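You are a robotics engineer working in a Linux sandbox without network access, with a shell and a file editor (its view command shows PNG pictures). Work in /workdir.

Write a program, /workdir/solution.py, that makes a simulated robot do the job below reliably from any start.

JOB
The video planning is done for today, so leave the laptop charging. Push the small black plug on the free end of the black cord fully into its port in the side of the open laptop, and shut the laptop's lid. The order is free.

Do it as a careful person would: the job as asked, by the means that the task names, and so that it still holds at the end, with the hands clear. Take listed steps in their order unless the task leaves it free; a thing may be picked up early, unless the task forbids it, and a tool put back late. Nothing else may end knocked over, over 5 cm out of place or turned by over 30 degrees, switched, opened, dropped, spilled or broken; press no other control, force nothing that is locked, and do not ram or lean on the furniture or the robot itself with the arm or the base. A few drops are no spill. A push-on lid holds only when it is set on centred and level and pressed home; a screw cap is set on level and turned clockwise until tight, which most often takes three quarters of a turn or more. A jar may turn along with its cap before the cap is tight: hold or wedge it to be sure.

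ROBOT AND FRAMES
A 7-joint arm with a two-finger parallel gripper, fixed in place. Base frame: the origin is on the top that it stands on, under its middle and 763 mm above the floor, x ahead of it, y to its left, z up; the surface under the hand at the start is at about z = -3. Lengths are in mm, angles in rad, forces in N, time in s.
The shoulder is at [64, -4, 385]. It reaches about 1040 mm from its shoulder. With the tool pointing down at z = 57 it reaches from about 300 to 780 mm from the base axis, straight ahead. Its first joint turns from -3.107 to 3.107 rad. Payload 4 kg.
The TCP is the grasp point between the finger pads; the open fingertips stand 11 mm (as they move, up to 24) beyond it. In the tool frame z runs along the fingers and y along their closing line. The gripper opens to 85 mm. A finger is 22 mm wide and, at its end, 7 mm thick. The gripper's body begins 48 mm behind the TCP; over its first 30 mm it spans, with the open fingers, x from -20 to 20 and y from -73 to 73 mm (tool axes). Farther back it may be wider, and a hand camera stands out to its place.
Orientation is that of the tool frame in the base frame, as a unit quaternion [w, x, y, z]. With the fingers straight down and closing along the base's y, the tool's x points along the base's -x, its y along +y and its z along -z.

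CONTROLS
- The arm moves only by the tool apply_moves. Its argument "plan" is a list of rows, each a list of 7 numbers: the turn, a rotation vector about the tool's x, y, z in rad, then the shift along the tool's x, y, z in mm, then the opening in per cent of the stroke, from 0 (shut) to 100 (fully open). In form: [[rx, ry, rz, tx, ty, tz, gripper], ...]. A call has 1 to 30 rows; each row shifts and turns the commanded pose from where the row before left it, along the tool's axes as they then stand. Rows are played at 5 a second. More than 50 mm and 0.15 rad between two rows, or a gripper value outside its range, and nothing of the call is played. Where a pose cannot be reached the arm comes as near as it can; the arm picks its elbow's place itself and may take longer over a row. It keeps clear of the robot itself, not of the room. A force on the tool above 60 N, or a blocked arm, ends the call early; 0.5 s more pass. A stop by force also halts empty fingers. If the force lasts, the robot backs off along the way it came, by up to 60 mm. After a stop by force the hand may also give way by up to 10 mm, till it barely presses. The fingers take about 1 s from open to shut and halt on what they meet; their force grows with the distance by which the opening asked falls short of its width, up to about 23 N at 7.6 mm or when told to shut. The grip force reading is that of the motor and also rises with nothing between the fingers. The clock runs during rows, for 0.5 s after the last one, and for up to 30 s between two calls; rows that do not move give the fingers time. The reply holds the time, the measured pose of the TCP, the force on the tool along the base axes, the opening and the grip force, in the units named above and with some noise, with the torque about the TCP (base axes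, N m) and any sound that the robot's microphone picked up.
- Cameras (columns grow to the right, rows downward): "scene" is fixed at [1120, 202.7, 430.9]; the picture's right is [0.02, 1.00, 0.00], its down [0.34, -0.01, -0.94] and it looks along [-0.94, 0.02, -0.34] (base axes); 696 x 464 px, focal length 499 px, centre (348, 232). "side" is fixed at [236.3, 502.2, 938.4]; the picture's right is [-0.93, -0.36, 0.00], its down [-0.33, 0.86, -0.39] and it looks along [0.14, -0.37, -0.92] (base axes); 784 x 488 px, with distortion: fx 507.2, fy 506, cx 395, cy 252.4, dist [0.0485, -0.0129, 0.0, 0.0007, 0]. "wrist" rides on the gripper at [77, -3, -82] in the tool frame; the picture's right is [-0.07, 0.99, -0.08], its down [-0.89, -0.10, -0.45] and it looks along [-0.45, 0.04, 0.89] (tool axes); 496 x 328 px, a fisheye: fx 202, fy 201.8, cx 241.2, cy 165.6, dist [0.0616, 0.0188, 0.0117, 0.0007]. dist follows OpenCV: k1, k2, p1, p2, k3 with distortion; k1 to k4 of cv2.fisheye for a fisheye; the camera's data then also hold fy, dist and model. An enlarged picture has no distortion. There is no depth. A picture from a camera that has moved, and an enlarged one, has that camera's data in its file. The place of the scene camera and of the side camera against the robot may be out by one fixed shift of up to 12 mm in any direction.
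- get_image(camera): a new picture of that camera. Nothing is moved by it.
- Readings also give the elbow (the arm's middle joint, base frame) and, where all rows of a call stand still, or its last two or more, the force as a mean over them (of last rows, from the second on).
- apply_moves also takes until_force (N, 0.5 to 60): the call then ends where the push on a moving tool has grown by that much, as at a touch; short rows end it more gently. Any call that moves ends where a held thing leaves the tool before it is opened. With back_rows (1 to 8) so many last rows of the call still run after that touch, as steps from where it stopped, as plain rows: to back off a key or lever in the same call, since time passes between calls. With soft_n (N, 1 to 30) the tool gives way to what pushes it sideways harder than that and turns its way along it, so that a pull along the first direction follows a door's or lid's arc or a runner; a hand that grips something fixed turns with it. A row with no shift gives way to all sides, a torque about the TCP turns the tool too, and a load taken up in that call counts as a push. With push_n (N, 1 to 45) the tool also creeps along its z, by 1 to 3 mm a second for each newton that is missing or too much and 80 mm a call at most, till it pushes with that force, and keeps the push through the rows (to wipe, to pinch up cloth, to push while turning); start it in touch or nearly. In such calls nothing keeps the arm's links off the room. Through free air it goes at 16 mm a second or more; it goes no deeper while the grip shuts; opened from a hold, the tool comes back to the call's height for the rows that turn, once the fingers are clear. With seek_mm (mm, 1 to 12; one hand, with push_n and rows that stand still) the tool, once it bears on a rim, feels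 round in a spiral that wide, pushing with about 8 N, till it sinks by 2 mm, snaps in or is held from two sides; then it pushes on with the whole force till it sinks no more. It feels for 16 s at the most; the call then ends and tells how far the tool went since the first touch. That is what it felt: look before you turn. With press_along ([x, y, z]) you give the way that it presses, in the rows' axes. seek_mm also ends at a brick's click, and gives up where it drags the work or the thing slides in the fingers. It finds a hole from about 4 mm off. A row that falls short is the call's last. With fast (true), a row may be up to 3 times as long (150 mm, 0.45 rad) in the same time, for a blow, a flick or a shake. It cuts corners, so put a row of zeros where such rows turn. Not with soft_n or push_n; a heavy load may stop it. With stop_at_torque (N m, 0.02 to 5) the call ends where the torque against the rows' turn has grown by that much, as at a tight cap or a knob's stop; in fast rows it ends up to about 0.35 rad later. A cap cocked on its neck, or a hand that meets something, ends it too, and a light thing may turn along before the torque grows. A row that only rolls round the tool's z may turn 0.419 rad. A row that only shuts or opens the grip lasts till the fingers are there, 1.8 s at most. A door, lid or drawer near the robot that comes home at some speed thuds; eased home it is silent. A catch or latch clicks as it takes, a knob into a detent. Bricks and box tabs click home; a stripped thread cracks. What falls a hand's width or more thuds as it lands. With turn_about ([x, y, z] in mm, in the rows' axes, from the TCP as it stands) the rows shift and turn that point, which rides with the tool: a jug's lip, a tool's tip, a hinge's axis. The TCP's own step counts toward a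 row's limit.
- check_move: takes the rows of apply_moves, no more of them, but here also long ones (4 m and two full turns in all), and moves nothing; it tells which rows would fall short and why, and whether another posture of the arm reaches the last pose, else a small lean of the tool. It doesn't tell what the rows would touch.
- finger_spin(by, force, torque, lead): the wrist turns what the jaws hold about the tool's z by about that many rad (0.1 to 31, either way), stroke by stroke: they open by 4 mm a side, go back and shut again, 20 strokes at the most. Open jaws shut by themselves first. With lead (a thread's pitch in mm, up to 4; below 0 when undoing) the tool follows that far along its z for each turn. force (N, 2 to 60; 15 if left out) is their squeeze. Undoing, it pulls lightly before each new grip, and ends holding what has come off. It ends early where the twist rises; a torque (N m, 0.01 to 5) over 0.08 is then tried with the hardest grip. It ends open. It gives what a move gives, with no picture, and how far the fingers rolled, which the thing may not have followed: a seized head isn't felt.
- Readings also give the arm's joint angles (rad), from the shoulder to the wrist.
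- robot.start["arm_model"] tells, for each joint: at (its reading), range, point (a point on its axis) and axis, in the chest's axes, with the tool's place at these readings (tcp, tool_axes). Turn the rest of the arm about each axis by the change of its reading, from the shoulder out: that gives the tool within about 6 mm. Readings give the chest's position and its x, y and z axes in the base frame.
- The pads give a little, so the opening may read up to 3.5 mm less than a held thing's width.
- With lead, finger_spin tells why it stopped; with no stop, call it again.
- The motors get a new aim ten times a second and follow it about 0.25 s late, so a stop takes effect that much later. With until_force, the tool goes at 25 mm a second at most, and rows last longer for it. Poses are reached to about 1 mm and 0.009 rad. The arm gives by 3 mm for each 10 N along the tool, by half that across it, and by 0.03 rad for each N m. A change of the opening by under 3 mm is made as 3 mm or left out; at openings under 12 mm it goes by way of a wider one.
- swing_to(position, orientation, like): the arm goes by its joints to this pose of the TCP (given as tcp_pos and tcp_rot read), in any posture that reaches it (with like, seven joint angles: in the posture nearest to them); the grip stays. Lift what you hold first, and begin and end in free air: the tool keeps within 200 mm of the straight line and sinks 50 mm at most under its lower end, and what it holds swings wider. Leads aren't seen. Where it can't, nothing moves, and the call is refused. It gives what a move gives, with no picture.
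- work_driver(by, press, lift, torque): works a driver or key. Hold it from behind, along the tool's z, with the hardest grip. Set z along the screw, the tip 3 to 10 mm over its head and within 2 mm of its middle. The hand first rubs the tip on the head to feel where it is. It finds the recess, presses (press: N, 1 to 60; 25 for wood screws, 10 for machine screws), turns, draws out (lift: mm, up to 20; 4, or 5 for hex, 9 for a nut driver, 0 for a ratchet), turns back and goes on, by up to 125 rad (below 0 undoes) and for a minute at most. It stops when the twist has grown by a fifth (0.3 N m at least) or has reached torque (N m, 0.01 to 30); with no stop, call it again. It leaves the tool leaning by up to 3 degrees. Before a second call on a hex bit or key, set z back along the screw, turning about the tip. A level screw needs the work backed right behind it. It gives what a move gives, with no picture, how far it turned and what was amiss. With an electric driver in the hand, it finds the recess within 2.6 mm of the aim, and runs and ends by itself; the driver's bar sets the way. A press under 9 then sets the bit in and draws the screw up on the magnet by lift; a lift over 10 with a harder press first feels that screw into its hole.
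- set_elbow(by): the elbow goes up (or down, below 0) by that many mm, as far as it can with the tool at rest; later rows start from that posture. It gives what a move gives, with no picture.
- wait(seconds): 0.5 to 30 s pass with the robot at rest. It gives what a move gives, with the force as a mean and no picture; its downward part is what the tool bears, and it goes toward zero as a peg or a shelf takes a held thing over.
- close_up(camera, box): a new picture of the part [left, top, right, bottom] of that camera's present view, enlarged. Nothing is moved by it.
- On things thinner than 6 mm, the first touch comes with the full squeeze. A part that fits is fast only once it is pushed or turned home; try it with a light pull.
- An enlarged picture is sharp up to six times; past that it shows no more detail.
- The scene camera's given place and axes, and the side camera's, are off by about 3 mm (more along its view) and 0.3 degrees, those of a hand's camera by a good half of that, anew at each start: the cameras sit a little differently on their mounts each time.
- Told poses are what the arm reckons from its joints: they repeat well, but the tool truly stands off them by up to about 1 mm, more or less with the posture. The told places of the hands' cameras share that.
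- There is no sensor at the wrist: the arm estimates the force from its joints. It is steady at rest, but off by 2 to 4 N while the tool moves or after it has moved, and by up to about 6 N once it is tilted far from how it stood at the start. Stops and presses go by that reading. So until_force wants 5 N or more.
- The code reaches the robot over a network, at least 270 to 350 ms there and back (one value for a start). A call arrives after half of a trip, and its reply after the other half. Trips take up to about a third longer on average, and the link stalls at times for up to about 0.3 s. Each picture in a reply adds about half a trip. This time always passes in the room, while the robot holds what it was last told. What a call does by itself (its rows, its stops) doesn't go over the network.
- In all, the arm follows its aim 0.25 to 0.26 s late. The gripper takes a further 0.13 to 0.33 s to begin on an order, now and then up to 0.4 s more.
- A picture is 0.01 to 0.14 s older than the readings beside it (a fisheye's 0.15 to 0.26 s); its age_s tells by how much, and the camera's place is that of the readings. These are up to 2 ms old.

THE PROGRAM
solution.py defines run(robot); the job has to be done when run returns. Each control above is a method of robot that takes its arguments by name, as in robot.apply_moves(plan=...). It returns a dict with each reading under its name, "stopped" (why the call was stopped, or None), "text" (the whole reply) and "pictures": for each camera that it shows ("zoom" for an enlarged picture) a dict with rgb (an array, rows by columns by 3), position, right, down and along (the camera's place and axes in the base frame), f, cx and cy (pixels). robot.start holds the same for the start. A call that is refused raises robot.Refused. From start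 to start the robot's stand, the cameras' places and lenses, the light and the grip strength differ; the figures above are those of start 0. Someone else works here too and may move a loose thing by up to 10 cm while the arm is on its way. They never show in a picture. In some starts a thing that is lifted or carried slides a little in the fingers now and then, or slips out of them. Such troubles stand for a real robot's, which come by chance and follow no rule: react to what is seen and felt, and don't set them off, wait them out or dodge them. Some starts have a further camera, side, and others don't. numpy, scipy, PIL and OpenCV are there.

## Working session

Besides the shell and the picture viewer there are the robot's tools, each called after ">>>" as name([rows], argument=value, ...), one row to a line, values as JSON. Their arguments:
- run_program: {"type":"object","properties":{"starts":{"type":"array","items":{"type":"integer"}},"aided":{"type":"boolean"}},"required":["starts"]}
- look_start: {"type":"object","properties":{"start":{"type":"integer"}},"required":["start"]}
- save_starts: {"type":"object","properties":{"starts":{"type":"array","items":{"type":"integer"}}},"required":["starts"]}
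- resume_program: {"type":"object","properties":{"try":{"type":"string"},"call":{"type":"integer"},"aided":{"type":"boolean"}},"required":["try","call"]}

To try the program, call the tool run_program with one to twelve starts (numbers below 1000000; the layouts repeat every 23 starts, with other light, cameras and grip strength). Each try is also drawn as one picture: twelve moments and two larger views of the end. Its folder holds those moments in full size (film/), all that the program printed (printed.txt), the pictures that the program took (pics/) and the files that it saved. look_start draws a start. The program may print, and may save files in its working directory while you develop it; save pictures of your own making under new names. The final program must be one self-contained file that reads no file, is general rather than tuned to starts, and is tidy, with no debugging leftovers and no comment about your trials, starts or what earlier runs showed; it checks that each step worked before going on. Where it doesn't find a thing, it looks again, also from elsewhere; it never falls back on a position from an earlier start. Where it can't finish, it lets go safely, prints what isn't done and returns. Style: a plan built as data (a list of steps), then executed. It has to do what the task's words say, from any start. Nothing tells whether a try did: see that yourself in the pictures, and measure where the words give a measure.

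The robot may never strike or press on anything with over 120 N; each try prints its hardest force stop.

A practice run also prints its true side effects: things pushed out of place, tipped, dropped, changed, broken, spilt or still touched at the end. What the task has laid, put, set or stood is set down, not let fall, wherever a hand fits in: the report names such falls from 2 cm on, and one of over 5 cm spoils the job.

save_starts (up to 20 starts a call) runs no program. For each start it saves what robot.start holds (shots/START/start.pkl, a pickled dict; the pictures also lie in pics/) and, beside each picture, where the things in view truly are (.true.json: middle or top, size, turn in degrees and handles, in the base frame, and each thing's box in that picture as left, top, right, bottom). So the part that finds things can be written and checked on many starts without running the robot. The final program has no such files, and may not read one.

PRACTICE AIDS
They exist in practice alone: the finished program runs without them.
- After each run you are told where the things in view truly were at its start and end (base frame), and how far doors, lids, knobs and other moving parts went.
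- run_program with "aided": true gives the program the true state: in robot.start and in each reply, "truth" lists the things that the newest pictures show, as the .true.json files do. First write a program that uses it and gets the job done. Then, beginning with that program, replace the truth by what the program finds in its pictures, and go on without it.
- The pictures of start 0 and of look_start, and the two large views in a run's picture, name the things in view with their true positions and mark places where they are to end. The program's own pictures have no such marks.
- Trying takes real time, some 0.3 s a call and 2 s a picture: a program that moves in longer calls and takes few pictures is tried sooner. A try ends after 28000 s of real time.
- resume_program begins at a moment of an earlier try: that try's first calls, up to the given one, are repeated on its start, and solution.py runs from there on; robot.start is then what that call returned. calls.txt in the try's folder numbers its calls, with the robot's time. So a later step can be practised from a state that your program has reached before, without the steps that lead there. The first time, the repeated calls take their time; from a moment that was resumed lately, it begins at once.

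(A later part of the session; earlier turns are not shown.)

>>> run_program(starts=[312,313,314,315,316,317,318,319,320,321,322,333])

```text
start 312: the program ran to its end; ended at 122 s after 69 calls; force stops 0; side effects: none; picture: runs/034_start312/film.png
truly, at the start (base frame, mm): charging plug middle [658.0, 225.0, -4.0], turned 79.0 degrees; laptop lid middle [375.0, 375.0, 90.0], turned to 120.5 degrees (shut 0.0, open 127.0); escape key middle [247.0, 305.0, 3.0], slid to -0.0 (shut 0.0, open 1.0); backtick key middle [241.0, 291.0, 3.0], slid to -0.0 (shut 0.0, open 1.0); dim key middle [271.0, 304.0, 3.0], slid to -0.0 (shut 0.0, open 1.0); one key middle [260.0, 290.0, 3.0], slid to -0.0 (shut 0.0, open 1.0); tab key middle [245.0, 273.0, 3.0], slid to -0.0 (shut 0.0, open 1.0); lid middle [-57.0, 600.0, 49.0], turned 56.0 degrees; bright key middle [290.0, 302.0, 3.0], slid to -0.0 (shut 0.0, open 1.0); two key middle [279.0, 289.0, 3.0], slid to -0.0 (shut 0.0, open 1.0)
truly, at the end (base frame, mm): charging plug middle [530.0, 260.0, -2.0], turned 86.0 degrees; laptop lid middle [362.0, 212.0, 7.0], turned to -0.0 degrees (shut 0.0, open 127.0); p key middle [436.0, 260.0, 3.0], slid to -0.0 (shut 0.0, open 1.0); minus key middle [447.0, 278.0, 3.0], slid to -0.0 (shut 0.0, open 1.0); zero key middle [428.0, 279.0, 3.0], slid to -0.0 (shut 0.0, open 1.0); left bracket key middle [455.0, 259.0, 3.0], slid to -0.0 (shut 0.0, open 1.0); mute key middle [438.0, 293.0, 3.0], slid to -0.0 (shut 0.0, open 1.0); o key middle [417.0, 261.0, 3.0], slid to -0.0 (shut 0.0, open 1.0); equals key middle [466.0, 277.0, 3.0], slid to -0.0 (shut 0.0, open 1.0); volume down key middle [457.0, 291.0, 3.0], slid to -0.0 (shut 0.0, open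 1.0); semicolon key middle [440.0, 241.0, 3.0], slid to -0.0 (shut 0.0, open 1.0); mark key middle [419.0, 294.0, 3.0], slid to -0.0 (shut 0.0, open 1.0); nine key middle [409.0, 280.0, 3.0], slid to -0.0 (shut 0.0, open 1.0); l key middle [421.0, 243.0, 3.0], slid to -0.0 (shut 0.0, open 1.0); quote key middle [459.0, 240.0, 3.0], slid to -0.0 (shut 0.0, open 1.0); right bracket key middle [474.0, 258.0, 3.0], slid to -0.0 (shut 0.0, open 1.0)
truly, parts that move: laptop lid turns from 0 (shut) to 127 (open) degrees: 120.5 at the start, -0 to 120.8 on the way, -0 at the end; escape key slides from 0 (shut) to 1 (open) mm: -0 at the start, -0 to -0 on the way, -0 at the end; backtick key slides from 0 (shut) to 1 (open) mm: -0 at the start, -0 to -0 on the way, -0 at the end; dim key slides from 0 (shut) to 1 (open) mm: -0 at the start, -0 to -0 on the way, -0 at the end; one key slides from 0 (shut) to 1 (open) mm: -0 at the start, -0 to -0 on the way, -0 at the end; tab key slides from 0 (shut) to 1 (open) mm: -0 at the start, -0 to -0 on the way, -0 at the end; bright key slides from 0 (shut) to 1 (open) mm: -0 at the start, -0 to -0 on the way, -0 at the end; two key slides from 0 (shut) to 1 (open) mm: -0 at the start, -0 to -0 on the way, -0 at the end
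The plug is home and the lid is shut.

start 313: the program ran to its end; ended at 124 s after 69 calls; force stops 0; side effects: none; picture: runs/034_start313/film.png
truly, at the start (base frame, mm): charging plug middle [634.0, 278.0, 3.0], turned 82.0 degrees; laptop lid middle [345.0, 382.0, 89.0], turned to 127.4 degrees (shut 0.0, open 127.0); pen pot middle [361.0, -49.0, 47.0], turned -169.0 degrees; trackpad middle [342.0, 151.0, 8.0], slid to -0.0 (shut 0.0, open 1.0); down arrow key middle [452.0, 201.0, 9.0], slid to -0.0 (shut 0.0, open 1.0); left arrow key middle [433.0, 205.0, 9.0], slid to -0.0 (shut 0.0, open 1.0); delete key middle [414.0, 206.0, 9.0], slid to -0.0 (shut 0.0, open 1.0); right alt key middle [392.0, 206.0, 9.0], slid to -0.0 (shut 0.0, open 1.0); right arrow key middle [471.0, 205.0, 9.0], slid to -0.0 (shut 0.0, open 1.0); up arrow key middle [452.0, 210.0, 9.0], slid to -0.0 (shut 0.0, open 1.0); slash key middle [428.0, 224.0, 9.0], slid to -0.0 (shut 0.0, open 1.0); full stop key middle [409.0, 224.0, 9.0], slid to -0.0 (shut 0.0, open 1.0); right shift key middle [459.0, 224.0, 9.0], slid to -0.0 (shut 0.0, open 1.0); comma key middle [390.0, 224.0, 9.0], slid to -0.0 (shut 0.0, open 1.0); space key middle [333.0, 207.0, 9.0], slid to -0.0 (shut 0.0, open 1.0); m key middle [371.0, 225.0, 9.0], slid to -0.0 (shut 0.0, open 1.0)
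truly, at the end (base frame, mm): charging plug middle [507.0, 267.0, 4.0], turned 89.0 degrees; laptop lid middle [342.0, 209.0, 14.0], turned to -0.0 degrees (shut 0.0, open 127.0); p key middle [414.0, 261.0, 9.0], slid to -0.0 (shut 0.0, open 1.0); left bracket key middle [433.0, 261.0, 9.0], slid to -0.0 (shut 0.0, open 1.0); minus key middle [423.0, 280.0, 9.0], slid to -0.0 (shut 0.0, open 1.0); semicolon key middle [418.0, 243.0, 9.0], slid to -0.0 (shut 0.0, open 1.0); zero key middle [404.0, 280.0, 9.0], slid to -0.0 (shut 0.0, open 1.0); equals key middle [442.0, 279.0, 9.0], slid to -0.0 (shut 0.0, open 1.0); quote key middle [437.0, 243.0, 9.0], slid to -0.0 (shut 0.0, open 1.0); o key middle [395.0, 261.0, 9.0], slid to -0.0 (shut 0.0, open 1.0); right bracket key middle [452.0, 261.0, 9.0], slid to -0.0 (shut 0.0, open 1.0); mute key middle [414.0, 294.0, 9.0], slid to -0.0 (shut 0.0, open 1.0); volume down key middle [433.0, 294.0, 9.0], slid to -0.0 (shut 0.0, open 1.0); l key middle [399.0, 243.0, 9.0], slid to -0.0 (shut 0.0, open 1.0); nine key middle [385.0, 280.0, 9.0], slid to -0.0 (shut 0.0, open 1.0); mark key middle [395.0, 294.0, 9.0], slid to -0.0 (shut 0.0, open 1.0)
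truly, parts that move: laptop lid turns from 0 (shut) to 127 (open) degrees: 127.4 at the start, -0 to 127.4 on the way, -0 at the end; trackpad slides from 0 (shut) to 1 (open) mm: -0 at the start, -0 to -0 on the way, -0 at the end; down arrow key slides from 0 (shut) to 1 (open) mm: -0 at the start, -0 to -0 on the way, -0 at the end; left arrow key slides from 0 (shut) to 1 (open) mm: -0 at the start, -0 to -0 on the way, -0 at the end; delete key slides from 0 (shut) to 1 (open) mm: -0 at the start, -0 to -0 on the way, -0 at the end; right alt key slides from 0 (shut) to 1 (open) mm: -0 at the start, -0 to -0 on the way, -0 at the end; right arrow key slides from 0 (shut) to 1 (open) mm: -0 at the start, -0 to -0 on the way, -0 at the end; up arrow key slides from 0 (shut) to 1 (open) mm: -0 at the start, -0 to -0 on the way, -0 at the end
The plug is home and the lid is shut.

start 314: the program ran to its end; ended at 124 s after 69 calls; force stops 0; side effects: none; picture: runs/034_start314/film.png
truly, at the start (base frame, mm): charging plug middle [590.0, 341.0, 4.0], turned 103.0 degrees; laptop lid middle [294.0, 444.0, 94.0], turned to 123.4 degrees (shut 0.0, open 127.0); lid middle [381.0, 14.0, 142.0], turned -26.0 degrees; resin bottle middle [381.0, 14.0, 73.0], turned -26.0 degrees; usb stick middle [576.0, 194.0, 3.0], turned 112.0 degrees; right arrow key middle [432.0, 282.0, 10.0], slid to -0.0 (shut 0.0, open 1.0); down arrow key middle [414.0, 277.0, 10.0], slid to -0.0 (shut 0.0, open 1.0); up arrow key middle [413.0, 286.0, 10.0], slid to -0.0 (shut 0.0, open 1.0); left arrow key middle [395.0, 280.0, 10.0], slid to -0.0 (shut 0.0, open 1.0); delete key middle [376.0, 279.0, 10.0], slid to -0.0 (shut 0.0, open 1.0); trackpad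 middle [308.0, 219.0, 9.0], slid to -0.0 (shut 0.0, open 1.0); right shift key middle [419.0, 300.0, 10.0], slid to -0.0 (shut 0.0, open 1.0); lid middle [690.0, 178.0, 5.0], turned 16.0 degrees; right alt key middle [354.0, 278.0, 10.0], slid to -0.0 (shut 0.0, open 1.0); slash key middle [389.0, 298.0, 10.0], slid to -0.0 (shut 0.0, open 1.0); full stop key middle [370.0, 297.0, 10.0], slid to -0.0 (shut 0.0, open 1.0)
truly, at the end (base frame, mm): charging plug middle [465.0, 347.0, 5.0], turned 93.0 degrees; laptop lid middle [304.0, 277.0, 14.0], turned to -0.0 degrees (shut 0.0, open 127.0); p key middle [372.0, 334.0, 10.0], slid to -0.0 (shut 0.0, open 1.0); zero key middle [361.0, 352.0, 10.0], slid to -0.0 (shut 0.0, open 1.0); minus key middle [380.0, 353.0, 10.0], slid to -0.0 (shut 0.0, open 1.0); o key middle [353.0, 333.0, 10.0], slid to -0.0 (shut 0.0, open 1.0); left bracket key middle [391.0, 335.0, 10.0], slid to -0.0 (shut 0.0, open 1.0); semicolon key middle [377.0, 316.0, 10.0], slid to -0.0 (shut 0.0, open 1.0); mute key middle [370.0, 367.0, 10.0], slid to -0.0 (shut 0.0, open 1.0); l key middle [359.0, 315.0, 10.0], slid to -0.0 (shut 0.0, open 1.0); nine key middle [342.0, 351.0, 10.0], slid to -0.0 (shut 0.0, open 1.0); equals key middle [399.0, 354.0, 10.0], slid to -0.0 (shut 0.0, open 1.0); mark key middle [351.0, 366.0, 10.0], slid to -0.0 (shut 0.0, open 1.0); volume down key middle [389.0, 368.0, 10.0], slid to -0.0 (shut 0.0, open 1.0); quote key middle [396.0, 317.0, 10.0], slid to -0.0 (shut 0.0, open 1.0); i key middle [334.0, 332.0, 10.0], slid to -0.0 (shut 0.0, open 1.0)
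truly, parts that move: laptop lid turns from 0 (shut) to 127 (open) degrees: 123.4 at the start, -0 to 123.7 on the way, -0 at the end; right arrow key slides from 0 (shut) to 1 (open) mm: -0 at the start, -0 to -0 on the way, -0 at the end; down arrow key slides from 0 (shut) to 1 (open) mm: -0 at the start, -0 to -0 on the way, -0 at the end; up arrow key slides from 0 (shut) to 1 (open) mm: -0 at the start, -0 to -0 on the way, -0 at the end; left arrow key slides from 0 (shut) to 1 (open) mm: -0 at the start, -0 to -0 on the way, -0 at the end; delete key slides from 0 (shut) to 1 (open) mm: -0 at the start, -0 to -0 on the way, -0 at the end; trackpad slides from 0 (shut) to 1 (open) mm: -0 at the start, -0 to -0 on the way, -0 at the end; right shift key slides from 0 (shut) to 1 (open) mm: -0 at the start, -0 to -0 on the way, -0 at the end
The plug is home and the lid is shut.

start 315: the program ran to its end; ended at 121 s after 69 calls; force stops 0; side effects: none; picture: runs/034_start315/film.png
truly, at the start (base frame, mm): charging plug middle [589.0, 233.0, 0.0], turned 123.0 degrees; laptop lid middle [350.0, 402.0, 86.0], turned to 127.4 degrees (shut 0.0, open 127.0); dim key middle [253.0, 312.0, 7.0], slid to -0.0 (shut 0.0, open 1.0); bright key middle [272.0, 312.0, 7.0], slid to -0.0 (shut 0.0, open 1.0); escape key middle [229.0, 311.0, 7.0], slid to -0.0 (shut 0.0, open 1.0); page back key middle [291.0, 313.0, 7.0], slid to -0.0 (shut 0.0, open 1.0); two key middle [263.0, 298.0, 7.0], slid to -0.0 (shut 0.0, open 1.0); one key middle [244.0, 297.0, 7.0], slid to -0.0 (shut 0.0, open 1.0); three key middle [282.0, 299.0, 7.0], slid to -0.0 (shut 0.0, open 1.0); page forward key middle [310.0, 314.0, 7.0], slid to -0.0 (shut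 0.0, open 1.0); backtick key middle [225.0, 297.0, 7.0], slid to -0.0 (shut 0.0, open 1.0); four key middle [301.0, 299.0, 7.0], slid to -0.0 (shut 0.0, open 1.0); save key middle [329.0, 314.0, 7.0], slid to -0.0 (shut 0.0, open 1.0); q key middle [254.0, 279.0, 7.0], slid to -0.0 (shut 0.0, open 1.0); w key middle [273.0, 280.0, 7.0], slid to -0.0 (shut 0.0, open 1.0); five key middle [320.0, 300.0, 7.0], slid to -0.0 (shut 0.0, open 1.0)
truly, at the end (base frame, mm): charging plug middle [517.0, 295.0, 2.0], turned 92.0 degrees; laptop lid middle [355.0, 229.0, 11.0], turned to -0.0 degrees (shut 0.0, open 127.0); minus key middle [433.0, 304.0, 7.0], slid to -0.0 (shut 0.0, open 1.0); p key middle [424.0, 285.0, 7.0], slid to -0.0 (shut 0.0, open 1.0); left bracket key middle [443.0, 286.0, 7.0], slid to -0.0 (shut 0.0, open 1.0); zero key middle [414.0, 303.0, 7.0], slid to -0.0 (shut 0.0, open 1.0); mute key middle [423.0, 317.0, 7.0], slid to -0.0 (shut 0.0, open 1.0); equals key middle [452.0, 304.0, 7.0], slid to -0.0 (shut 0.0, open 1.0); o key middle [405.0, 284.0, 7.0], slid to -0.0 (shut 0.0, open 1.0); volume down key middle [442.0, 318.0, 7.0], slid to -0.0 (shut 0.0, open 1.0); semicolon key middle [429.0, 267.0, 7.0], slid to -0.0 (shut 0.0, open 1.0); quote key middle [448.0, 267.0, 7.0], slid to -0.0 (shut 0.0, open 1.0); mark key middle [404.0, 317.0, 7.0], slid to -0.0 (shut 0.0, open 1.0); l key middle [410.0, 266.0, 7.0], slid to -0.0 (shut 0.0, open 1.0); right bracket key middle [462.0, 286.0, 7.0], slid to -0.0 (shut 0.0, open 1.0); nine key middle [395.0, 302.0, 7.0], slid to -0.0 (shut 0.0, open 1.0)
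truly, parts that move: laptop lid turns from 0 (shut) to 127 (open) degrees: 127.4 at the start, -0 to 127.4 on the way, -0 at the end; dim key slides from 0 (shut) to 1 (open) mm: -0 at the start, -0 to -0 on the way, -0 at the end; bright key slides from 0 (shut) to 1 (open) mm: -0 at the start, -0 to -0 on the way, -0 at the end; escape key slides from 0 (shut) to 1 (open) mm: -0 at the start, -0 to -0 on the way, -0 at the end; page back key slides from 0 (shut) to 1 (open) mm: -0 at the start, -0 to -0 on the way, -0 at the end; two key slides from 0 (shut) to 1 (open) mm: -0 at the start, -0 to -0 on the way, -0 at the end; one key slides from 0 (shut) to 1 (open) mm: -0 at the start, -0 to -0 on the way, -0 at the end; three key slides from 0 (shut) to 1 (open) mm: -0 at the start, -0 to -0 on the way, -0 at the end
The plug is home and the lid is shut.

start 316: the program ran to its end; ended at 115 s after 69 calls; force stops 0; side effects: none; picture: runs/034_start316/film.png
truly, at the start (base frame, mm): charging plug middle [632.0, 329.0, -3.0], turned 125.0 degrees; laptop lid middle [360.0, 415.0, 87.0], turned to 123.6 degrees (shut 0.0, open 127.0); escape key middle [236.0, 335.0, 3.0], slid to -0.0 (shut 0.0, open 1.0); lid middle [-85.0, 578.0, 49.0], turned -17.0 degrees; paris notebook cover middle [-3.0, 286.0, 6.0], turned to -0.0 degrees (shut 0.0, open 180.0); backtick key middle [231.0, 321.0, 3.0], slid to -0.0 (shut 0.0, open 1.0); february calendar sheet middle [2.0, 326.0, -8.0], its own corners [[-140.0, 210.0, -8.0], [157.0, 226.0, -8.0], [145.0, 442.0, -8.0], [-152.0, 426.0, -8.0]], 100% lying open; january calendar sheet middle [-4.0, 321.0, -8.0], its own corners [[-142.0, 200.0, -7.0], [153.0, 226.0, -7.0], [135.0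, 441.0, -8.0], [-161.0, 416.0, -8.0]], 100% lying open; tab key middle [235.0, 302.0, 3.0], slid to -0.0 (shut 0.0, open 1.0); one key middle [250.0, 320.0, 3.0], slid to -0.0 (shut 0.0, open 1.0); dim key middle [260.0, 334.0, 3.0], slid to -0.0 (shut 0.0, open 1.0); paris notebook middle [-14.0, 287.0, 1.0], turned -2.0 degrees; caps lock key middle [238.0, 284.0, 3.0], slid to -0.0 (shut 0.0, open 1.0)
truly, at the end (base frame, mm): charging plug middle [523.0, 305.0, -2.0], turned 90.0 degrees; laptop lid middle [358.0, 247.0, 7.0], turned to -0.0 degrees (shut 0.0, open 127.0); p key middle [430.0, 300.0, 3.0], slid to -0.0 (shut 0.0, open 1.0); minus key middle [439.0, 318.0, 3.0], slid to -0.0 (shut 0.0, open 1.0); left bracket key middle [449.0, 299.0, 3.0], slid to -0.0 (shut 0.0, open 1.0); zero key middle [420.0, 318.0, 3.0], slid to -0.0 (shut 0.0, open 1.0); o key middle [411.0, 300.0, 3.0], slid to -0.0 (shut 0.0, open 1.0); semicolon key middle [434.0, 281.0, 3.0], slid to -0.0 (shut 0.0, open 1.0); l key middle [415.0, 281.0, 3.0], slid to -0.0 (shut 0.0, open 1.0); mute key middle [430.0, 332.0, 3.0], slid to -0.0 (shut 0.0, open 1.0); equals key middle [458.0, 318.0, 3.0], slid to -0.0 (shut 0.0, open 1.0); quote key middle [453.0, 281.0, 3.0], slid to -0.0 (shut 0.0, open 1.0); nine key middle [401.0, 318.0, 3.0], slid to -0.0 (shut 0.0, open 1.0); volume down key middle [449.0, 332.0, 3.0], slid to -0.0 (shut 0.0, open 1.0); mark key middle [411.0, 332.0, 3.0], slid to -0.0 (shut 0.0, open 1.0); right bracket key middle [468.0, 299.0, 3.0], slid to -0.0 (shut 0.0, open 1.0)
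truly, parts that move: laptop lid turns from 0 (shut) to 127 (open) degrees: 123.6 at the start, -0 to 124.3 on the way, -0 at the end; escape key slides from 0 (shut) to 1 (open) mm: -0 at the start, -0 to -0 on the way, -0 at the end; paris notebook cover turns from 0 (shut) to 180 (open) degrees: -0 at the start, -0 to -0 on the way, -0 at the end; backtick key slides from 0 (shut) to 1 (open) mm: -0 at the start, -0 to -0 on the way, -0 at the end; tab key slides from 0 (shut) to 1 (open) mm: -0 at the start, -0 to -0 on the way, -0 at the end; one key slides from 0 (shut) to 1 (open) mm: -0 at the start, -0 to -0 on the way, -0 at the end; dim key slides from 0 (shut) to 1 (open) mm: -0 at the start, -0 to -0 on the way, -0 at the end; caps lock key slides from 0 (shut) to 1 (open) mm: -0 at the start, -0 to -0 on the way, -0 at the end
The plug is home and the lid is shut.

start 317: the program ran to its end; ended at 120 s after 69 calls; force stops 0; side effects: none; picture: runs/034_start317/film.png
truly, at the start (base frame, mm): charging plug middle [644.0, 273.0, 0.0], turned 106.0 degrees; laptop lid middle [385.0, 379.0, 85.0], turned to 127.4 degrees (shut 0.0, open 127.0); escape key middle [265.0, 286.0, 6.0], slid to -0.0 (shut 0.0, open 1.0); backtick key middle [261.0, 272.0, 6.0], slid to -0.0 (shut 0.0, open 1.0); dim key middle [289.0, 287.0, 6.0], slid to -0.0 (shut 0.0, open 1.0); one key middle [280.0, 273.0, 6.0], slid to -0.0 (shut 0.0, open 1.0); bright key middle [308.0, 288.0, 6.0], slid to -0.0 (shut 0.0, open 1.0); two key middle [299.0, 274.0, 6.0], slid to -0.0 (shut 0.0, open 1.0); tab key middle [267.0, 254.0, 6.0], slid to -0.0 (shut 0.0, open 1.0); page back key middle [327.0, 289.0, 6.0], slid to -0.0 (shut 0.0, open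 1.0); q key middle [291.0, 255.0, 6.0], slid to -0.0 (shut 0.0, open 1.0); three key middle [318.0, 274.0, 6.0], slid to -0.0 (shut 0.0, open 1.0); caps lock key middle [270.0, 235.0, 6.0], slid to -0.0 (shut 0.0, open 1.0); w key middle [309.0, 256.0, 6.0], slid to -0.0 (shut 0.0, open 1.0); page forward key middle [346.0, 290.0, 6.0], slid to -0.0 (shut 0.0, open 1.0); four key middle [337.0, 275.0, 6.0], slid to -0.0 (shut 0.0, open 1.0)
truly, at the end (base frame, mm): charging plug middle [547.0, 275.0, 1.0], turned 95.0 degrees; laptop lid middle [388.0, 202.0, 10.0], turned to -0.0 degrees (shut 0.0, open 127.0); left bracket key middle [474.0, 263.0, 6.0], slid to -0.0 (shut 0.0, open 1.0); p key middle [455.0, 261.0, 6.0], slid to -0.0 (shut 0.0, open 1.0); minus key middle [463.0, 280.0, 6.0], slid to -0.0 (shut 0.0, open 1.0); semicolon key middle [461.0, 243.0, 6.0], slid to -0.0 (shut 0.0, open 1.0); quote key middle [480.0, 245.0, 6.0], slid to -0.0 (shut 0.0, open 1.0); equals key middle [481.0, 282.0, 6.0], slid to -0.0 (shut 0.0, open 1.0); zero key middle [444.0, 279.0, 6.0], slid to -0.0 (shut 0.0, open 1.0); right bracket key middle [492.0, 264.0, 6.0], slid to -0.0 (shut 0.0, open 1.0); o key middle [436.0, 259.0, 6.0], slid to -0.0 (shut 0.0, open 1.0); l key middle [442.0, 241.0, 6.0], slid to -0.0 (shut 0.0, open 1.0); volume down key middle [471.0, 295.0, 6.0], slid to -0.0 (shut 0.0, open 1.0); mute key middle [452.0, 293.0, 6.0], slid to -0.0 (shut 0.0, open 1.0); slash key middle [472.0, 225.0, 6.0], slid to -0.0 (shut 0.0, open 1.0); full stop key middle [453.0, 224.0, 6.0], slid to -0.0 (shut 0.0, open 1.0)
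truly, parts that move: laptop lid turns from 0 (shut) to 127 (open) degrees: 127.4 at the start, -0 to 127.4 on the way, -0 at the end; escape key slides from 0 (shut) to 1 (open) mm: -0 at the start, -0 to -0 on the way, -0 at the end; backtick key slides from 0 (shut) to 1 (open) mm: -0 at the start, -0 to -0 on the way, -0 at the end; dim key slides from 0 (shut) to 1 (open) mm: -0 at the start, -0 to -0 on the way, -0 at the end; one key slides from 0 (shut) to 1 (open) mm: -0 at the start, -0 to -0 on the way, -0 at the end; bright key slides from 0 (shut) to 1 (open) mm: -0 at the start, -0 to -0 on the way, -0 at the end; two key slides from 0 (shut) to 1 (open) mm: -0 at the start, -0 to -0 on the way, -0 at the end; tab key slides from 0 (shut) to 1 (open) mm: -0 at the start, -0 to -0 on the way, -0 at the end
The plug is home and the lid is shut.

start 318: the program ran to its end; ended at 117 s after 69 calls; force stops 0; side effects: none; picture: runs/034_start318/film.png
truly, at the start (base frame, mm): charging plug middle [613.0, 238.0, -1.0], turned 122.0 degrees; laptop lid middle [372.0, 405.0, 85.0], turned to 127.4 degrees (shut 0.0, open 127.0); trackpad middle [380.0, 175.0, 5.0], slid to -0.0 (shut 0.0, open 1.0); sealed resin bottle middle [361.0, -31.0, 69.0], turned 146.0 degrees; space key middle [369.0, 230.0, 6.0], slid to -0.0 (shut 0.0, open 1.0); right alt key middle [428.0, 232.0, 6.0], slid to -0.0 (shut 0.0, open 1.0); n key middle [387.0, 249.0, 6.0], slid to -0.0 (shut 0.0, open 1.0); m key middle [406.0, 250.0, 6.0], slid to -0.0 (shut 0.0, open 1.0); b key middle [368.0, 248.0, 6.0], slid to -0.0 (shut 0.0, open 1.0); delete key middle [449.0, 233.0, 6.0], slid to -0.0 (shut 0.0, open 1.0); comma key middle [425.0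, 250.0, 6.0], slid to -0.0 (shut 0.0, open 1.0); v key middle [349.0, 248.0, 6.0], slid to -0.0 (shut 0.0, open 1.0); laptop middle [378.0, 234.0, 0.0], turned 2.0 degrees; full stop key middle [444.0, 251.0, 6.0], slid to -0.0 (shut 0.0, open 1.0); j key middle [396.0, 268.0, 6.0], slid to -0.0 (shut 0.0, open 1.0); c key middle [330.0, 247.0, 6.0], slid to -0.0 (shut 0.0, open 1.0)
truly, at the end (base frame, mm): charging plug middle [539.0, 295.0, 1.0], turned 92.0 degrees; laptop lid middle [376.0, 229.0, 10.0], turned to -0.0 degrees (shut 0.0, open 127.0); p key middle [445.0, 285.0, 6.0], slid to -0.0 (shut 0.0, open 1.0); minus key middle [454.0, 304.0, 6.0], slid to -0.0 (shut 0.0, open 1.0); left bracket key middle [464.0, 286.0, 6.0], slid to -0.0 (shut 0.0, open 1.0); zero key middle [435.0, 303.0, 6.0], slid to -0.0 (shut 0.0, open 1.0); o key middle [426.0, 284.0, 6.0], slid to -0.0 (shut 0.0, open 1.0); semicolon key middle [451.0, 267.0, 6.0], slid to -0.0 (shut 0.0, open 1.0); mute key middle [444.0, 318.0, 6.0], slid to -0.0 (shut 0.0, open 1.0); l key middle [432.0, 266.0, 6.0], slid to -0.0 (shut 0.0, open 1.0); equals key middle [473.0, 304.0, 6.0], slid to -0.0 (shut 0.0, open 1.0); quote key middle [470.0, 267.0, 6.0], slid to -0.0 (shut 0.0, open 1.0); volume down key middle [463.0, 318.0, 6.0], slid to -0.0 (shut 0.0, open 1.0); nine key middle [416.0, 302.0, 6.0], slid to -0.0 (shut 0.0, open 1.0); mark key middle [425.0, 317.0, 6.0], slid to -0.0 (shut 0.0, open 1.0); right bracket key middle [483.0, 286.0, 6.0], slid to -0.0 (shut 0.0, open 1.0)
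truly, parts that move: laptop lid turns from 0 (shut) to 127 (open) degrees: 127.4 at the start, -0 to 127.4 on the way, -0 at the end; trackpad slides from 0 (shut) to 1 (open) mm: -0 at the start, -0 to -0 on the way, -0 at the end; space key slides from 0 (shut) to 1 (open) mm: -0 at the start, -0 to -0 on the way, -0 at the end; right alt key slides from 0 (shut) to 1 (open) mm: -0 at the start, -0 to -0 on the way, -0 at the end; n key slides from 0 (shut) to 1 (open) mm: -0 at the start, -0 to -0 on the way, -0 at the end; m key slides from 0 (shut) to 1 (open) mm: -0 at the start, -0 to -0 on the way, -0 at the end; b key slides from 0 (shut) to 1 (open) mm: -0 at the start, -0 to -0 on the way, -0 at the end; delete key slides from 0 (shut) to 1 (open) mm: -0 at the start, -0 to -0 on the way, -0 at the end
The plug is home and the lid is shut.

start 319: the program ran to its end; ended at 115 s after 69 calls; force stops 0; side effects: none; picture: runs/034_start319/film.png
truly, at the start (base frame, mm): charging plug middle [640.0, 293.0, -2.0], turned 102.0 degrees; laptop lid middle [355.0, 414.0, 91.0], turned to 121.3 degrees (shut 0.0, open 127.0); sealed resin bottle middle [404.0, -10.0, 68.0], turned -33.0 degrees
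truly, at the end (base frame, mm): charging plug middle [521.0, 318.0, 0.0], turned 93.0 degrees; laptop lid middle [359.0, 250.0, 9.0], turned to -0.0 degrees (shut 0.0, open 127.0); minus key middle [436.0, 326.0, 5.0], slid to -0.0 (shut 0.0, open 1.0); p key middle [428.0, 307.0, 5.0], slid to -0.0 (shut 0.0, open 1.0); zero key middle [417.0, 325.0, 5.0], slid to -0.0 (shut 0.0, open 1.0); left bracket key middle [447.0, 308.0, 5.0], slid to -0.0 (shut 0.0, open 1.0); mute key middle [426.0, 339.0, 5.0], slid to -0.0 (shut 0.0, open 1.0); o key middle [409.0, 306.0, 5.0], slid to -0.0 (shut 0.0, open 1.0); equals key middle [455.0, 327.0, 5.0], slid to -0.0 (shut 0.0, open 1.0); volume down key middle [445.0, 340.0, 5.0], slid to -0.0 (shut 0.0, open 1.0); semicolon key middle [433.0, 289.0, 5.0], slid to -0.0 (shut 0.0, open 1.0); mark key middle [407.0, 338.0, 5.0], slid to -0.0 (shut 0.0, open 1.0); nine key middle [398.0, 324.0, 5.0], slid to -0.0 (shut 0.0, open 1.0); l key middle [414.0, 287.0, 5.0], slid to -0.0 (shut 0.0, open 1.0); quote key middle [452.0, 290.0, 5.0], slid to -0.0 (shut 0.0, open 1.0); right bracket key middle [465.0, 309.0, 5.0], slid to -0.0 (shut 0.0, open 1.0)
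truly, parts that move: laptop lid turns from 0 (shut) to 127 (open) degrees: 121.3 at the start, -0 to 122 on the way, -0 at the end; right alt key slides from 0 (shut) to 1 (open) mm: -0 at the start, -0 to -0 on the way, -0 at the end; m key slides from 0 (shut) to 1 (open) mm: -0 at the start, -0 to -0 on the way, -0 at the end; comma key slides from 0 (shut) to 1 (open) mm: -0 at the start, -0 to -0 on the way, -0 at the end; n key slides from 0 (shut) to 1 (open) mm: -0 at the start, -0 to -0 on the way, -0 at the end; full stop key slides from 0 (shut) to 1 (open) mm: -0 at the start, -0 to -0 on the way, -0 at the end; delete key slides from 0 (shut) to 1 (open) mm: -0 at the start, -0 to -0 on the way, -0 at the end; k key slides from 0 (shut) to 1 (open) mm: -0 at the start, -0 to -0 on the way, -0 at the end
The plug is home and the lid is shut.

start 320: the program ran to its end; ended at 118 s after 69 calls; force stops 0; side effects: none; picture: runs/034_start320/film.png
truly, at the start (base frame, mm): charging plug middle [650.0, 267.0, -2.0], turned 62.0 degrees; laptop lid middle [360.0, 394.0, 94.0], turned to 117.6 degrees (shut 0.0, open 127.0); page back key middle [300.0, 320.0, 4.0], slid to -0.0 (shut 0.0, open 1.0); bright key middle [281.0, 319.0, 4.0], slid to -0.0 (shut 0.0, open 1.0); page forward key middle [319.0, 320.0, 4.0], slid to -0.0 (shut 0.0, open 1.0); dim key middle [262.0, 318.0, 4.0], slid to -0.0 (shut 0.0, open 1.0); three key middle [291.0, 305.0, 4.0], slid to -0.0 (shut 0.0, open 1.0); four key middle [310.0, 306.0, 4.0], slid to -0.0 (shut 0.0, open 1.0); two key middle [272.0, 305.0, 4.0], slid to -0.0 (shut 0.0, open 1.0); save key middle [338.0, 321.0, 4.0], slid to -0.0 (shut 0.0, open 1.0); five key middle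 [329.0, 306.0, 4.0], slid to -0.0 (shut 0.0, open 1.0); one key middle [253.0, 304.0, 4.0], slid to -0.0 (shut 0.0, open 1.0); escape key middle [238.0, 318.0, 4.0], slid to -0.0 (shut 0.0, open 1.0); e key middle [301.0, 287.0, 4.0], slid to -0.0 (shut 0.0, open 1.0); w key middle [282.0, 287.0, 4.0], slid to -0.0 (shut 0.0, open 1.0); r key middle [320.0, 288.0, 4.0], slid to -0.0 (shut 0.0, open 1.0)
truly, at the end (base frame, mm): charging plug middle [524.0, 300.0, -1.0], turned 92.0 degrees; laptop lid middle [361.0, 236.0, 8.0], turned to -0.0 degrees (shut 0.0, open 127.0); p key middle [431.0, 291.0, 4.0], slid to -0.0 (shut 0.0, open 1.0); left bracket key middle [450.0, 292.0, 4.0], slid to -0.0 (shut 0.0, open 1.0); minus key middle [440.0, 310.0, 4.0], slid to -0.0 (shut 0.0, open 1.0); zero key middle [421.0, 309.0, 4.0], slid to -0.0 (shut 0.0, open 1.0); semicolon key middle [436.0, 273.0, 4.0], slid to -0.0 (shut 0.0, open 1.0); o key middle [412.0, 291.0, 4.0], slid to -0.0 (shut 0.0, open 1.0); l key middle [417.0, 272.0, 4.0], slid to -0.0 (shut 0.0, open 1.0); quote key middle [455.0, 273.0, 4.0], slid to -0.0 (shut 0.0, open 1.0); equals key middle [459.0, 310.0, 4.0], slid to -0.0 (shut 0.0, open 1.0); mute key middle [430.0, 324.0, 4.0], slid to -0.0 (shut 0.0, open 1.0); volume down key middle [449.0, 324.0, 4.0], slid to -0.0 (shut 0.0, open 1.0); right bracket key middle [469.0, 292.0, 4.0], slid to -0.0 (shut 0.0, open 1.0); nine key middle [402.0, 309.0, 4.0], slid to -0.0 (shut 0.0, open 1.0); mark key middle [411.0, 323.0, 4.0], slid to -0.0 (shut 0.0, open 1.0)
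truly, parts that move: laptop lid turns from 0 (shut) to 127 (open) degrees: 117.6 at the start, -0 to 118.4 on the way, -0 at the end; page back key slides from 0 (shut) to 1 (open) mm: -0 at the start, -0 to -0 on the way, -0 at the end; bright key slides from 0 (shut) to 1 (open) mm: -0 at the start, -0 to -0 on the way, -0 at the end; page forward key slides from 0 (shut) to 1 (open) mm: -0 at the start, -0 to -0 on the way, -0 at the end; dim key slides from 0 (shut) to 1 (open) mm: -0 at the start, -0 to -0 on the way, -0 at the end; three key slides from 0 (shut) to 1 (open) mm: -0 at the start, -0 to -0 on the way, -0 at the end; four key slides from 0 (shut) to 1 (open) mm: -0 at the start, -0 to -0 on the way, -0 at the end; two key slides from 0 (shut) to 1 (open) mm: -0 at the start, -0 to -0 on the way, -0 at the end
The plug is home and the lid is shut.

start 321: the program ran to its end; ended at 120 s after 69 calls; force stops 0; side effects: none; picture: runs/034_start321/film.png
truly, at the start (base frame, mm): charging plug middle [677.0, 298.0, 2.0], turned 96.0 degrees; laptop lid middle [393.0, 381.0, 92.0], turned to 123.8 degrees (shut 0.0, open 127.0); sealed hardener bottle middle [458.0, -52.0, 72.0], turned 179.0 degrees; trackpad middle [377.0, 157.0, 8.0], slid to -0.0 (shut 0.0, open 1.0)
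truly, at the end (base frame, mm): charging plug middle [550.0, 262.0, 4.0], turned 86.0 degrees; laptop lid middle [381.0, 214.0, 13.0], turned to -0.0 degrees (shut 0.0, open 127.0); p key middle [456.0, 262.0, 9.0], slid to -0.0 (shut 0.0, open 1.0); o key middle [437.0, 263.0, 9.0], slid to -0.0 (shut 0.0, open 1.0); zero key middle [448.0, 281.0, 9.0], slid to -0.0 (shut 0.0, open 1.0); semicolon key middle [459.0, 243.0, 9.0], slid to -0.0 (shut 0.0, open 1.0); left bracket key middle [475.0, 261.0, 9.0], slid to -0.0 (shut 0.0, open 1.0); minus key middle [467.0, 280.0, 9.0], slid to -0.0 (shut 0.0, open 1.0); l key middle [440.0, 245.0, 9.0], slid to -0.0 (shut 0.0, open 1.0); mute key middle [458.0, 294.0, 9.0], slid to -0.0 (shut 0.0, open 1.0); quote key middle [478.0, 242.0, 9.0], slid to -0.0 (shut 0.0, open 1.0); nine key middle [429.0, 282.0, 9.0], slid to -0.0 (shut 0.0, open 1.0); equals key middle [486.0, 278.0, 9.0], slid to -0.0 (shut 0.0, open 1.0); mark key middle [439.0, 296.0, 9.0], slid to -0.0 (shut 0.0, open 1.0); i key middle [418.0, 265.0, 9.0], slid to -0.0 (shut 0.0, open 1.0); k key middle [421.0, 246.0, 9.0], slid to -0.0 (shut 0.0, open 1.0)
truly, parts that move: laptop lid turns from 0 (shut) to 127 (open) degrees: 123.8 at the start, -0 to 125 on the way, -0 at the end; trackpad slides from 0 (shut) to 1 (open) mm: -0 at the start, -0 to -0 on the way, -0 at the end; j key slides from 0 (shut) to 1 (open) mm: -0 at the start, -0 to -0 on the way, -0 at the end; u key slides from 0 (shut) to 1 (open) mm: -0 at the start, -0 to -0 on the way, -0 at the end; h key slides from 0 (shut) to 1 (open) mm: -0 at the start, -0 to -0 on the way, -0 at the end; n key slides from 0 (shut) to 1 (open) mm: -0 at the start, -0 to -0 on the way, -0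 at the end; k key slides from 0 (shut) to 1 (open) mm: -0 at the start, -0 to -0 on the way, -0 at the end; i key slides from 0 (shut) to 1 (open) mm: -0 at the start, -0 to -0 on the way, -0 at the end
The plug is home and the lid is shut.

start 322: the program ran to its end; ended at 117 s after 69 calls; force stops 0; side effects: none; picture: runs/034_start322/film.png
truly, at the start (base frame, mm): charging plug middle [601.0, 287.0, 2.0], turned 122.0 degrees; laptop lid middle [328.0, 447.0, 88.0], turned to 127.4 degrees (shut 0.0, open 127.0); page back key middle [269.0, 358.0, 8.0], slid to -0.0 (shut 0.0, open 1.0); page forward key middle [288.0, 358.0, 8.0], slid to -0.0 (shut 0.0, open 1.0); four key middle [279.0, 344.0, 8.0], slid to -0.0 (shut 0.0, open 1.0); bright key middle [250.0, 357.0, 8.0], slid to -0.0 (shut 0.0, open 1.0); three key middle [260.0, 343.0, 8.0], slid to -0.0 (shut 0.0, open 1.0); save key middle [307.0, 359.0, 8.0], slid to -0.0 (shut 0.0, open 1.0); five key middle [298.0, 345.0, 8.0], slid to -0.0 (shut 0.0, open 1.0); two key middle [241.0, 343.0, 8.0], slid to -0.0 (shut 0.0, open 1.0); e key middle [270.0, 325.0, 8.0], slid to -0.0 (shut 0.0, open 1.0); r key middle [289.0, 326.0, 8.0], slid to -0.0 (shut 0.0, open 1.0); dim key middle [231.0, 356.0, 8.0], slid to -0.0 (shut 0.0, open 1.0); six key middle [317.0, 345.0, 8.0], slid to -0.0 (shut 0.0, open 1.0); backup key middle [326.0, 360.0, 8.0], slid to -0.0 (shut 0.0, open 1.0); w key middle [251.0, 324.0, 8.0], slid to -0.0 (shut 0.0, open 1.0)
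truly, at the end (base frame, mm): charging plug middle [495.0, 339.0, 3.0], turned 92.0 degrees; laptop lid middle [333.0, 274.0, 13.0], turned to -0.0 degrees (shut 0.0, open 127.0); minus key middle [411.0, 348.0, 8.0], slid to -0.0 (shut 0.0, open 1.0); p key middle [402.0, 330.0, 8.0], slid to -0.0 (shut 0.0, open 1.0); zero key middle [392.0, 348.0, 8.0], slid to -0.0 (shut 0.0, open 1.0); left bracket key middle [421.0, 330.0, 8.0], slid to -0.0 (shut 0.0, open 1.0); mute key middle [401.0, 362.0, 8.0], slid to -0.0 (shut 0.0, open 1.0); o key middle [383.0, 329.0, 8.0], slid to -0.0 (shut 0.0, open 1.0); volume down key middle [420.0, 363.0, 8.0], slid to -0.0 (shut 0.0, open 1.0); equals key middle [430.0, 349.0, 8.0], slid to -0.0 (shut 0.0, open 1.0); mark key middle [382.0, 361.0, 8.0], slid to -0.0 (shut 0.0, open 1.0); semicolon key middle [407.0, 311.0, 8.0], slid to -0.0 (shut 0.0, open 1.0); nine key middle [373.0, 347.0, 8.0], slid to -0.0 (shut 0.0, open 1.0); l key middle [388.0, 311.0, 8.0], slid to -0.0 (shut 0.0, open 1.0); quote key middle [426.0, 312.0, 8.0], slid to -0.0 (shut 0.0, open 1.0); right bracket key middle [440.0, 331.0, 8.0], slid to -0.0 (shut 0.0, open 1.0)
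truly, parts that move: laptop lid turns from 0 (shut) to 127 (open) degrees: 127.4 at the start, -0 to 127.4 on the way, -0 at the end; page back key slides from 0 (shut) to 1 (open) mm: -0 at the start, -0 to -0 on the way, -0 at the end; page forward key slides from 0 (shut) to 1 (open) mm: -0 at the start, -0 to -0 on the way, -0 at the end; four key slides from 0 (shut) to 1 (open) mm: -0 at the start, -0 to -0 on the way, -0 at the end; bright key slides from 0 (shut) to 1 (open) mm: -0 at the start, -0 to -0 on the way, -0 at the end; three key slides from 0 (shut) to 1 (open) mm: -0 at the start, -0 to -0 on the way, -0 at the end; save key slides from 0 (shut) to 1 (open) mm: -0 at the start, -0 to -0 on the way, -0 at the end; five key slides from 0 (shut) to 1 (open) mm: -0 at the start, -0 to -0 on the way, -0 at the end
The plug is home and the lid is shut.

start 333: the program ran to its end; ended at 119 s after 69 calls; force stops 0; side effects: none; picture: runs/034_start333/film.png
truly, at the start (base frame, mm): charging plug middle [623.0, 295.0, 4.0], turned 123.0 degrees; laptop lid middle [351.0, 399.0, 97.0], turned to 121.2 degrees (shut 0.0, open 127.0); down arrow key middle [482.0, 244.0, 11.0], slid to -0.0 (shut 0.0, open 1.0); sealed resin bottle middle [624.0, 46.0, 74.0], turned -4.0 degrees; right arrow key middle [500.0, 251.0, 11.0], slid to -0.0 (shut 0.0, open 1.0); up arrow key middle [481.0, 253.0, 11.0], slid to -0.0 (shut 0.0, open 1.0); left arrow key middle [462.0, 246.0, 11.0], slid to -0.0 (shut 0.0, open 1.0); right shift key middle [486.0, 268.0, 11.0], slid to -0.0 (shut 0.0, open 1.0); delete key middle [444.0, 244.0, 11.0], slid to -0.0 (shut 0.0, open 1.0); slash key middle [455.0, 264.0, 11.0], slid to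 -0.0 (shut 0.0, open 1.0); enter key middle [488.0, 287.0, 11.0], slid to -0.0 (shut 0.0, open 1.0); full stop key middle [436.0, 261.0, 11.0], slid to -0.0 (shut 0.0, open 1.0); quote key middle [462.0, 283.0, 11.0], slid to -0.0 (shut 0.0, open 1.0); right alt key middle [422.0, 241.0, 11.0], slid to -0.0 (shut 0.0, open 1.0); semicolon key middle [443.0, 281.0, 11.0], slid to -0.0 (shut 0.0, open 1.0); backslash key middle [493.0, 306.0, 11.0], slid to -0.0 (shut 0.0, open 1.0)
truly, at the end (base frame, mm): charging plug middle [528.0, 317.0, 6.0], turned 98.0 degrees; laptop lid middle [372.0, 237.0, 15.0], turned to -0.0 degrees (shut 0.0, open 127.0); p key middle [436.0, 299.0, 11.0], slid to -0.0 (shut 0.0, open 1.0); zero key middle [424.0, 316.0, 11.0], slid to -0.0 (shut 0.0, open 1.0); minus key middle [443.0, 318.0, 11.0], slid to -0.0 (shut 0.0, open 1.0); o key middle [417.0, 296.0, 11.0], slid to -0.0 (shut 0.0, open 1.0); mute key middle [432.0, 331.0, 11.0], slid to -0.0 (shut 0.0, open 1.0); left bracket key middle [455.0, 301.0, 11.0], slid to -0.0 (shut 0.0, open 1.0); nine key middle [405.0, 313.0, 11.0], slid to -0.0 (shut 0.0, open 1.0); mark key middle [413.0, 328.0, 11.0], slid to -0.0 (shut 0.0, open 1.0); semicolon key middle [443.0, 281.0, 11.0], slid to -0.0 (shut 0.0, open 1.0); l key middle [424.0, 278.0, 11.0], slid to -0.0 (shut 0.0, open 1.0); volume down key middle [451.0, 333.0, 11.0], slid to -0.0 (shut 0.0, open 1.0); equals key middle [462.0, 321.0, 11.0], slid to -0.0 (shut 0.0, open 1.0); i key middle [398.0, 294.0, 11.0], slid to -0.0 (shut 0.0, open 1.0); quote key middle [462.0, 283.0, 11.0], slid to -0.0 (shut 0.0, open 1.0)
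truly, parts that move: laptop lid turns from 0 (shut) to 127 (open) degrees: 121.2 at the start, -0 to 122.1 on the way, -0 at the end; down arrow key slides from 0 (shut) to 1 (open) mm: -0 at the start, -0 to -0 on the way, -0 at the end; right arrow key slides from 0 (shut) to 1 (open) mm: -0 at the start, -0 to -0 on the way, -0 at the end; up arrow key slides from 0 (shut) to 1 (open) mm: -0 at the start, -0 to -0 on the way, -0 at the end; left arrow key slides from 0 (shut) to 1 (open) mm: -0 at the start, -0 to -0 on the way, -0 at the end; right shift key slides from 0 (shut) to 1 (open) mm: -0 at the start, -0 to -0 on the way, -0 at the end; delete key slides from 0 (shut) to 1 (open) mm: -0 at the start, -0 to -0 on the way, -0 at the end; slash key slides from 0 (shut) to 1 (open) mm: -0 at the start, -0 to -0 on the way, -0 at the end
The plug is home and the lid is shut.
```

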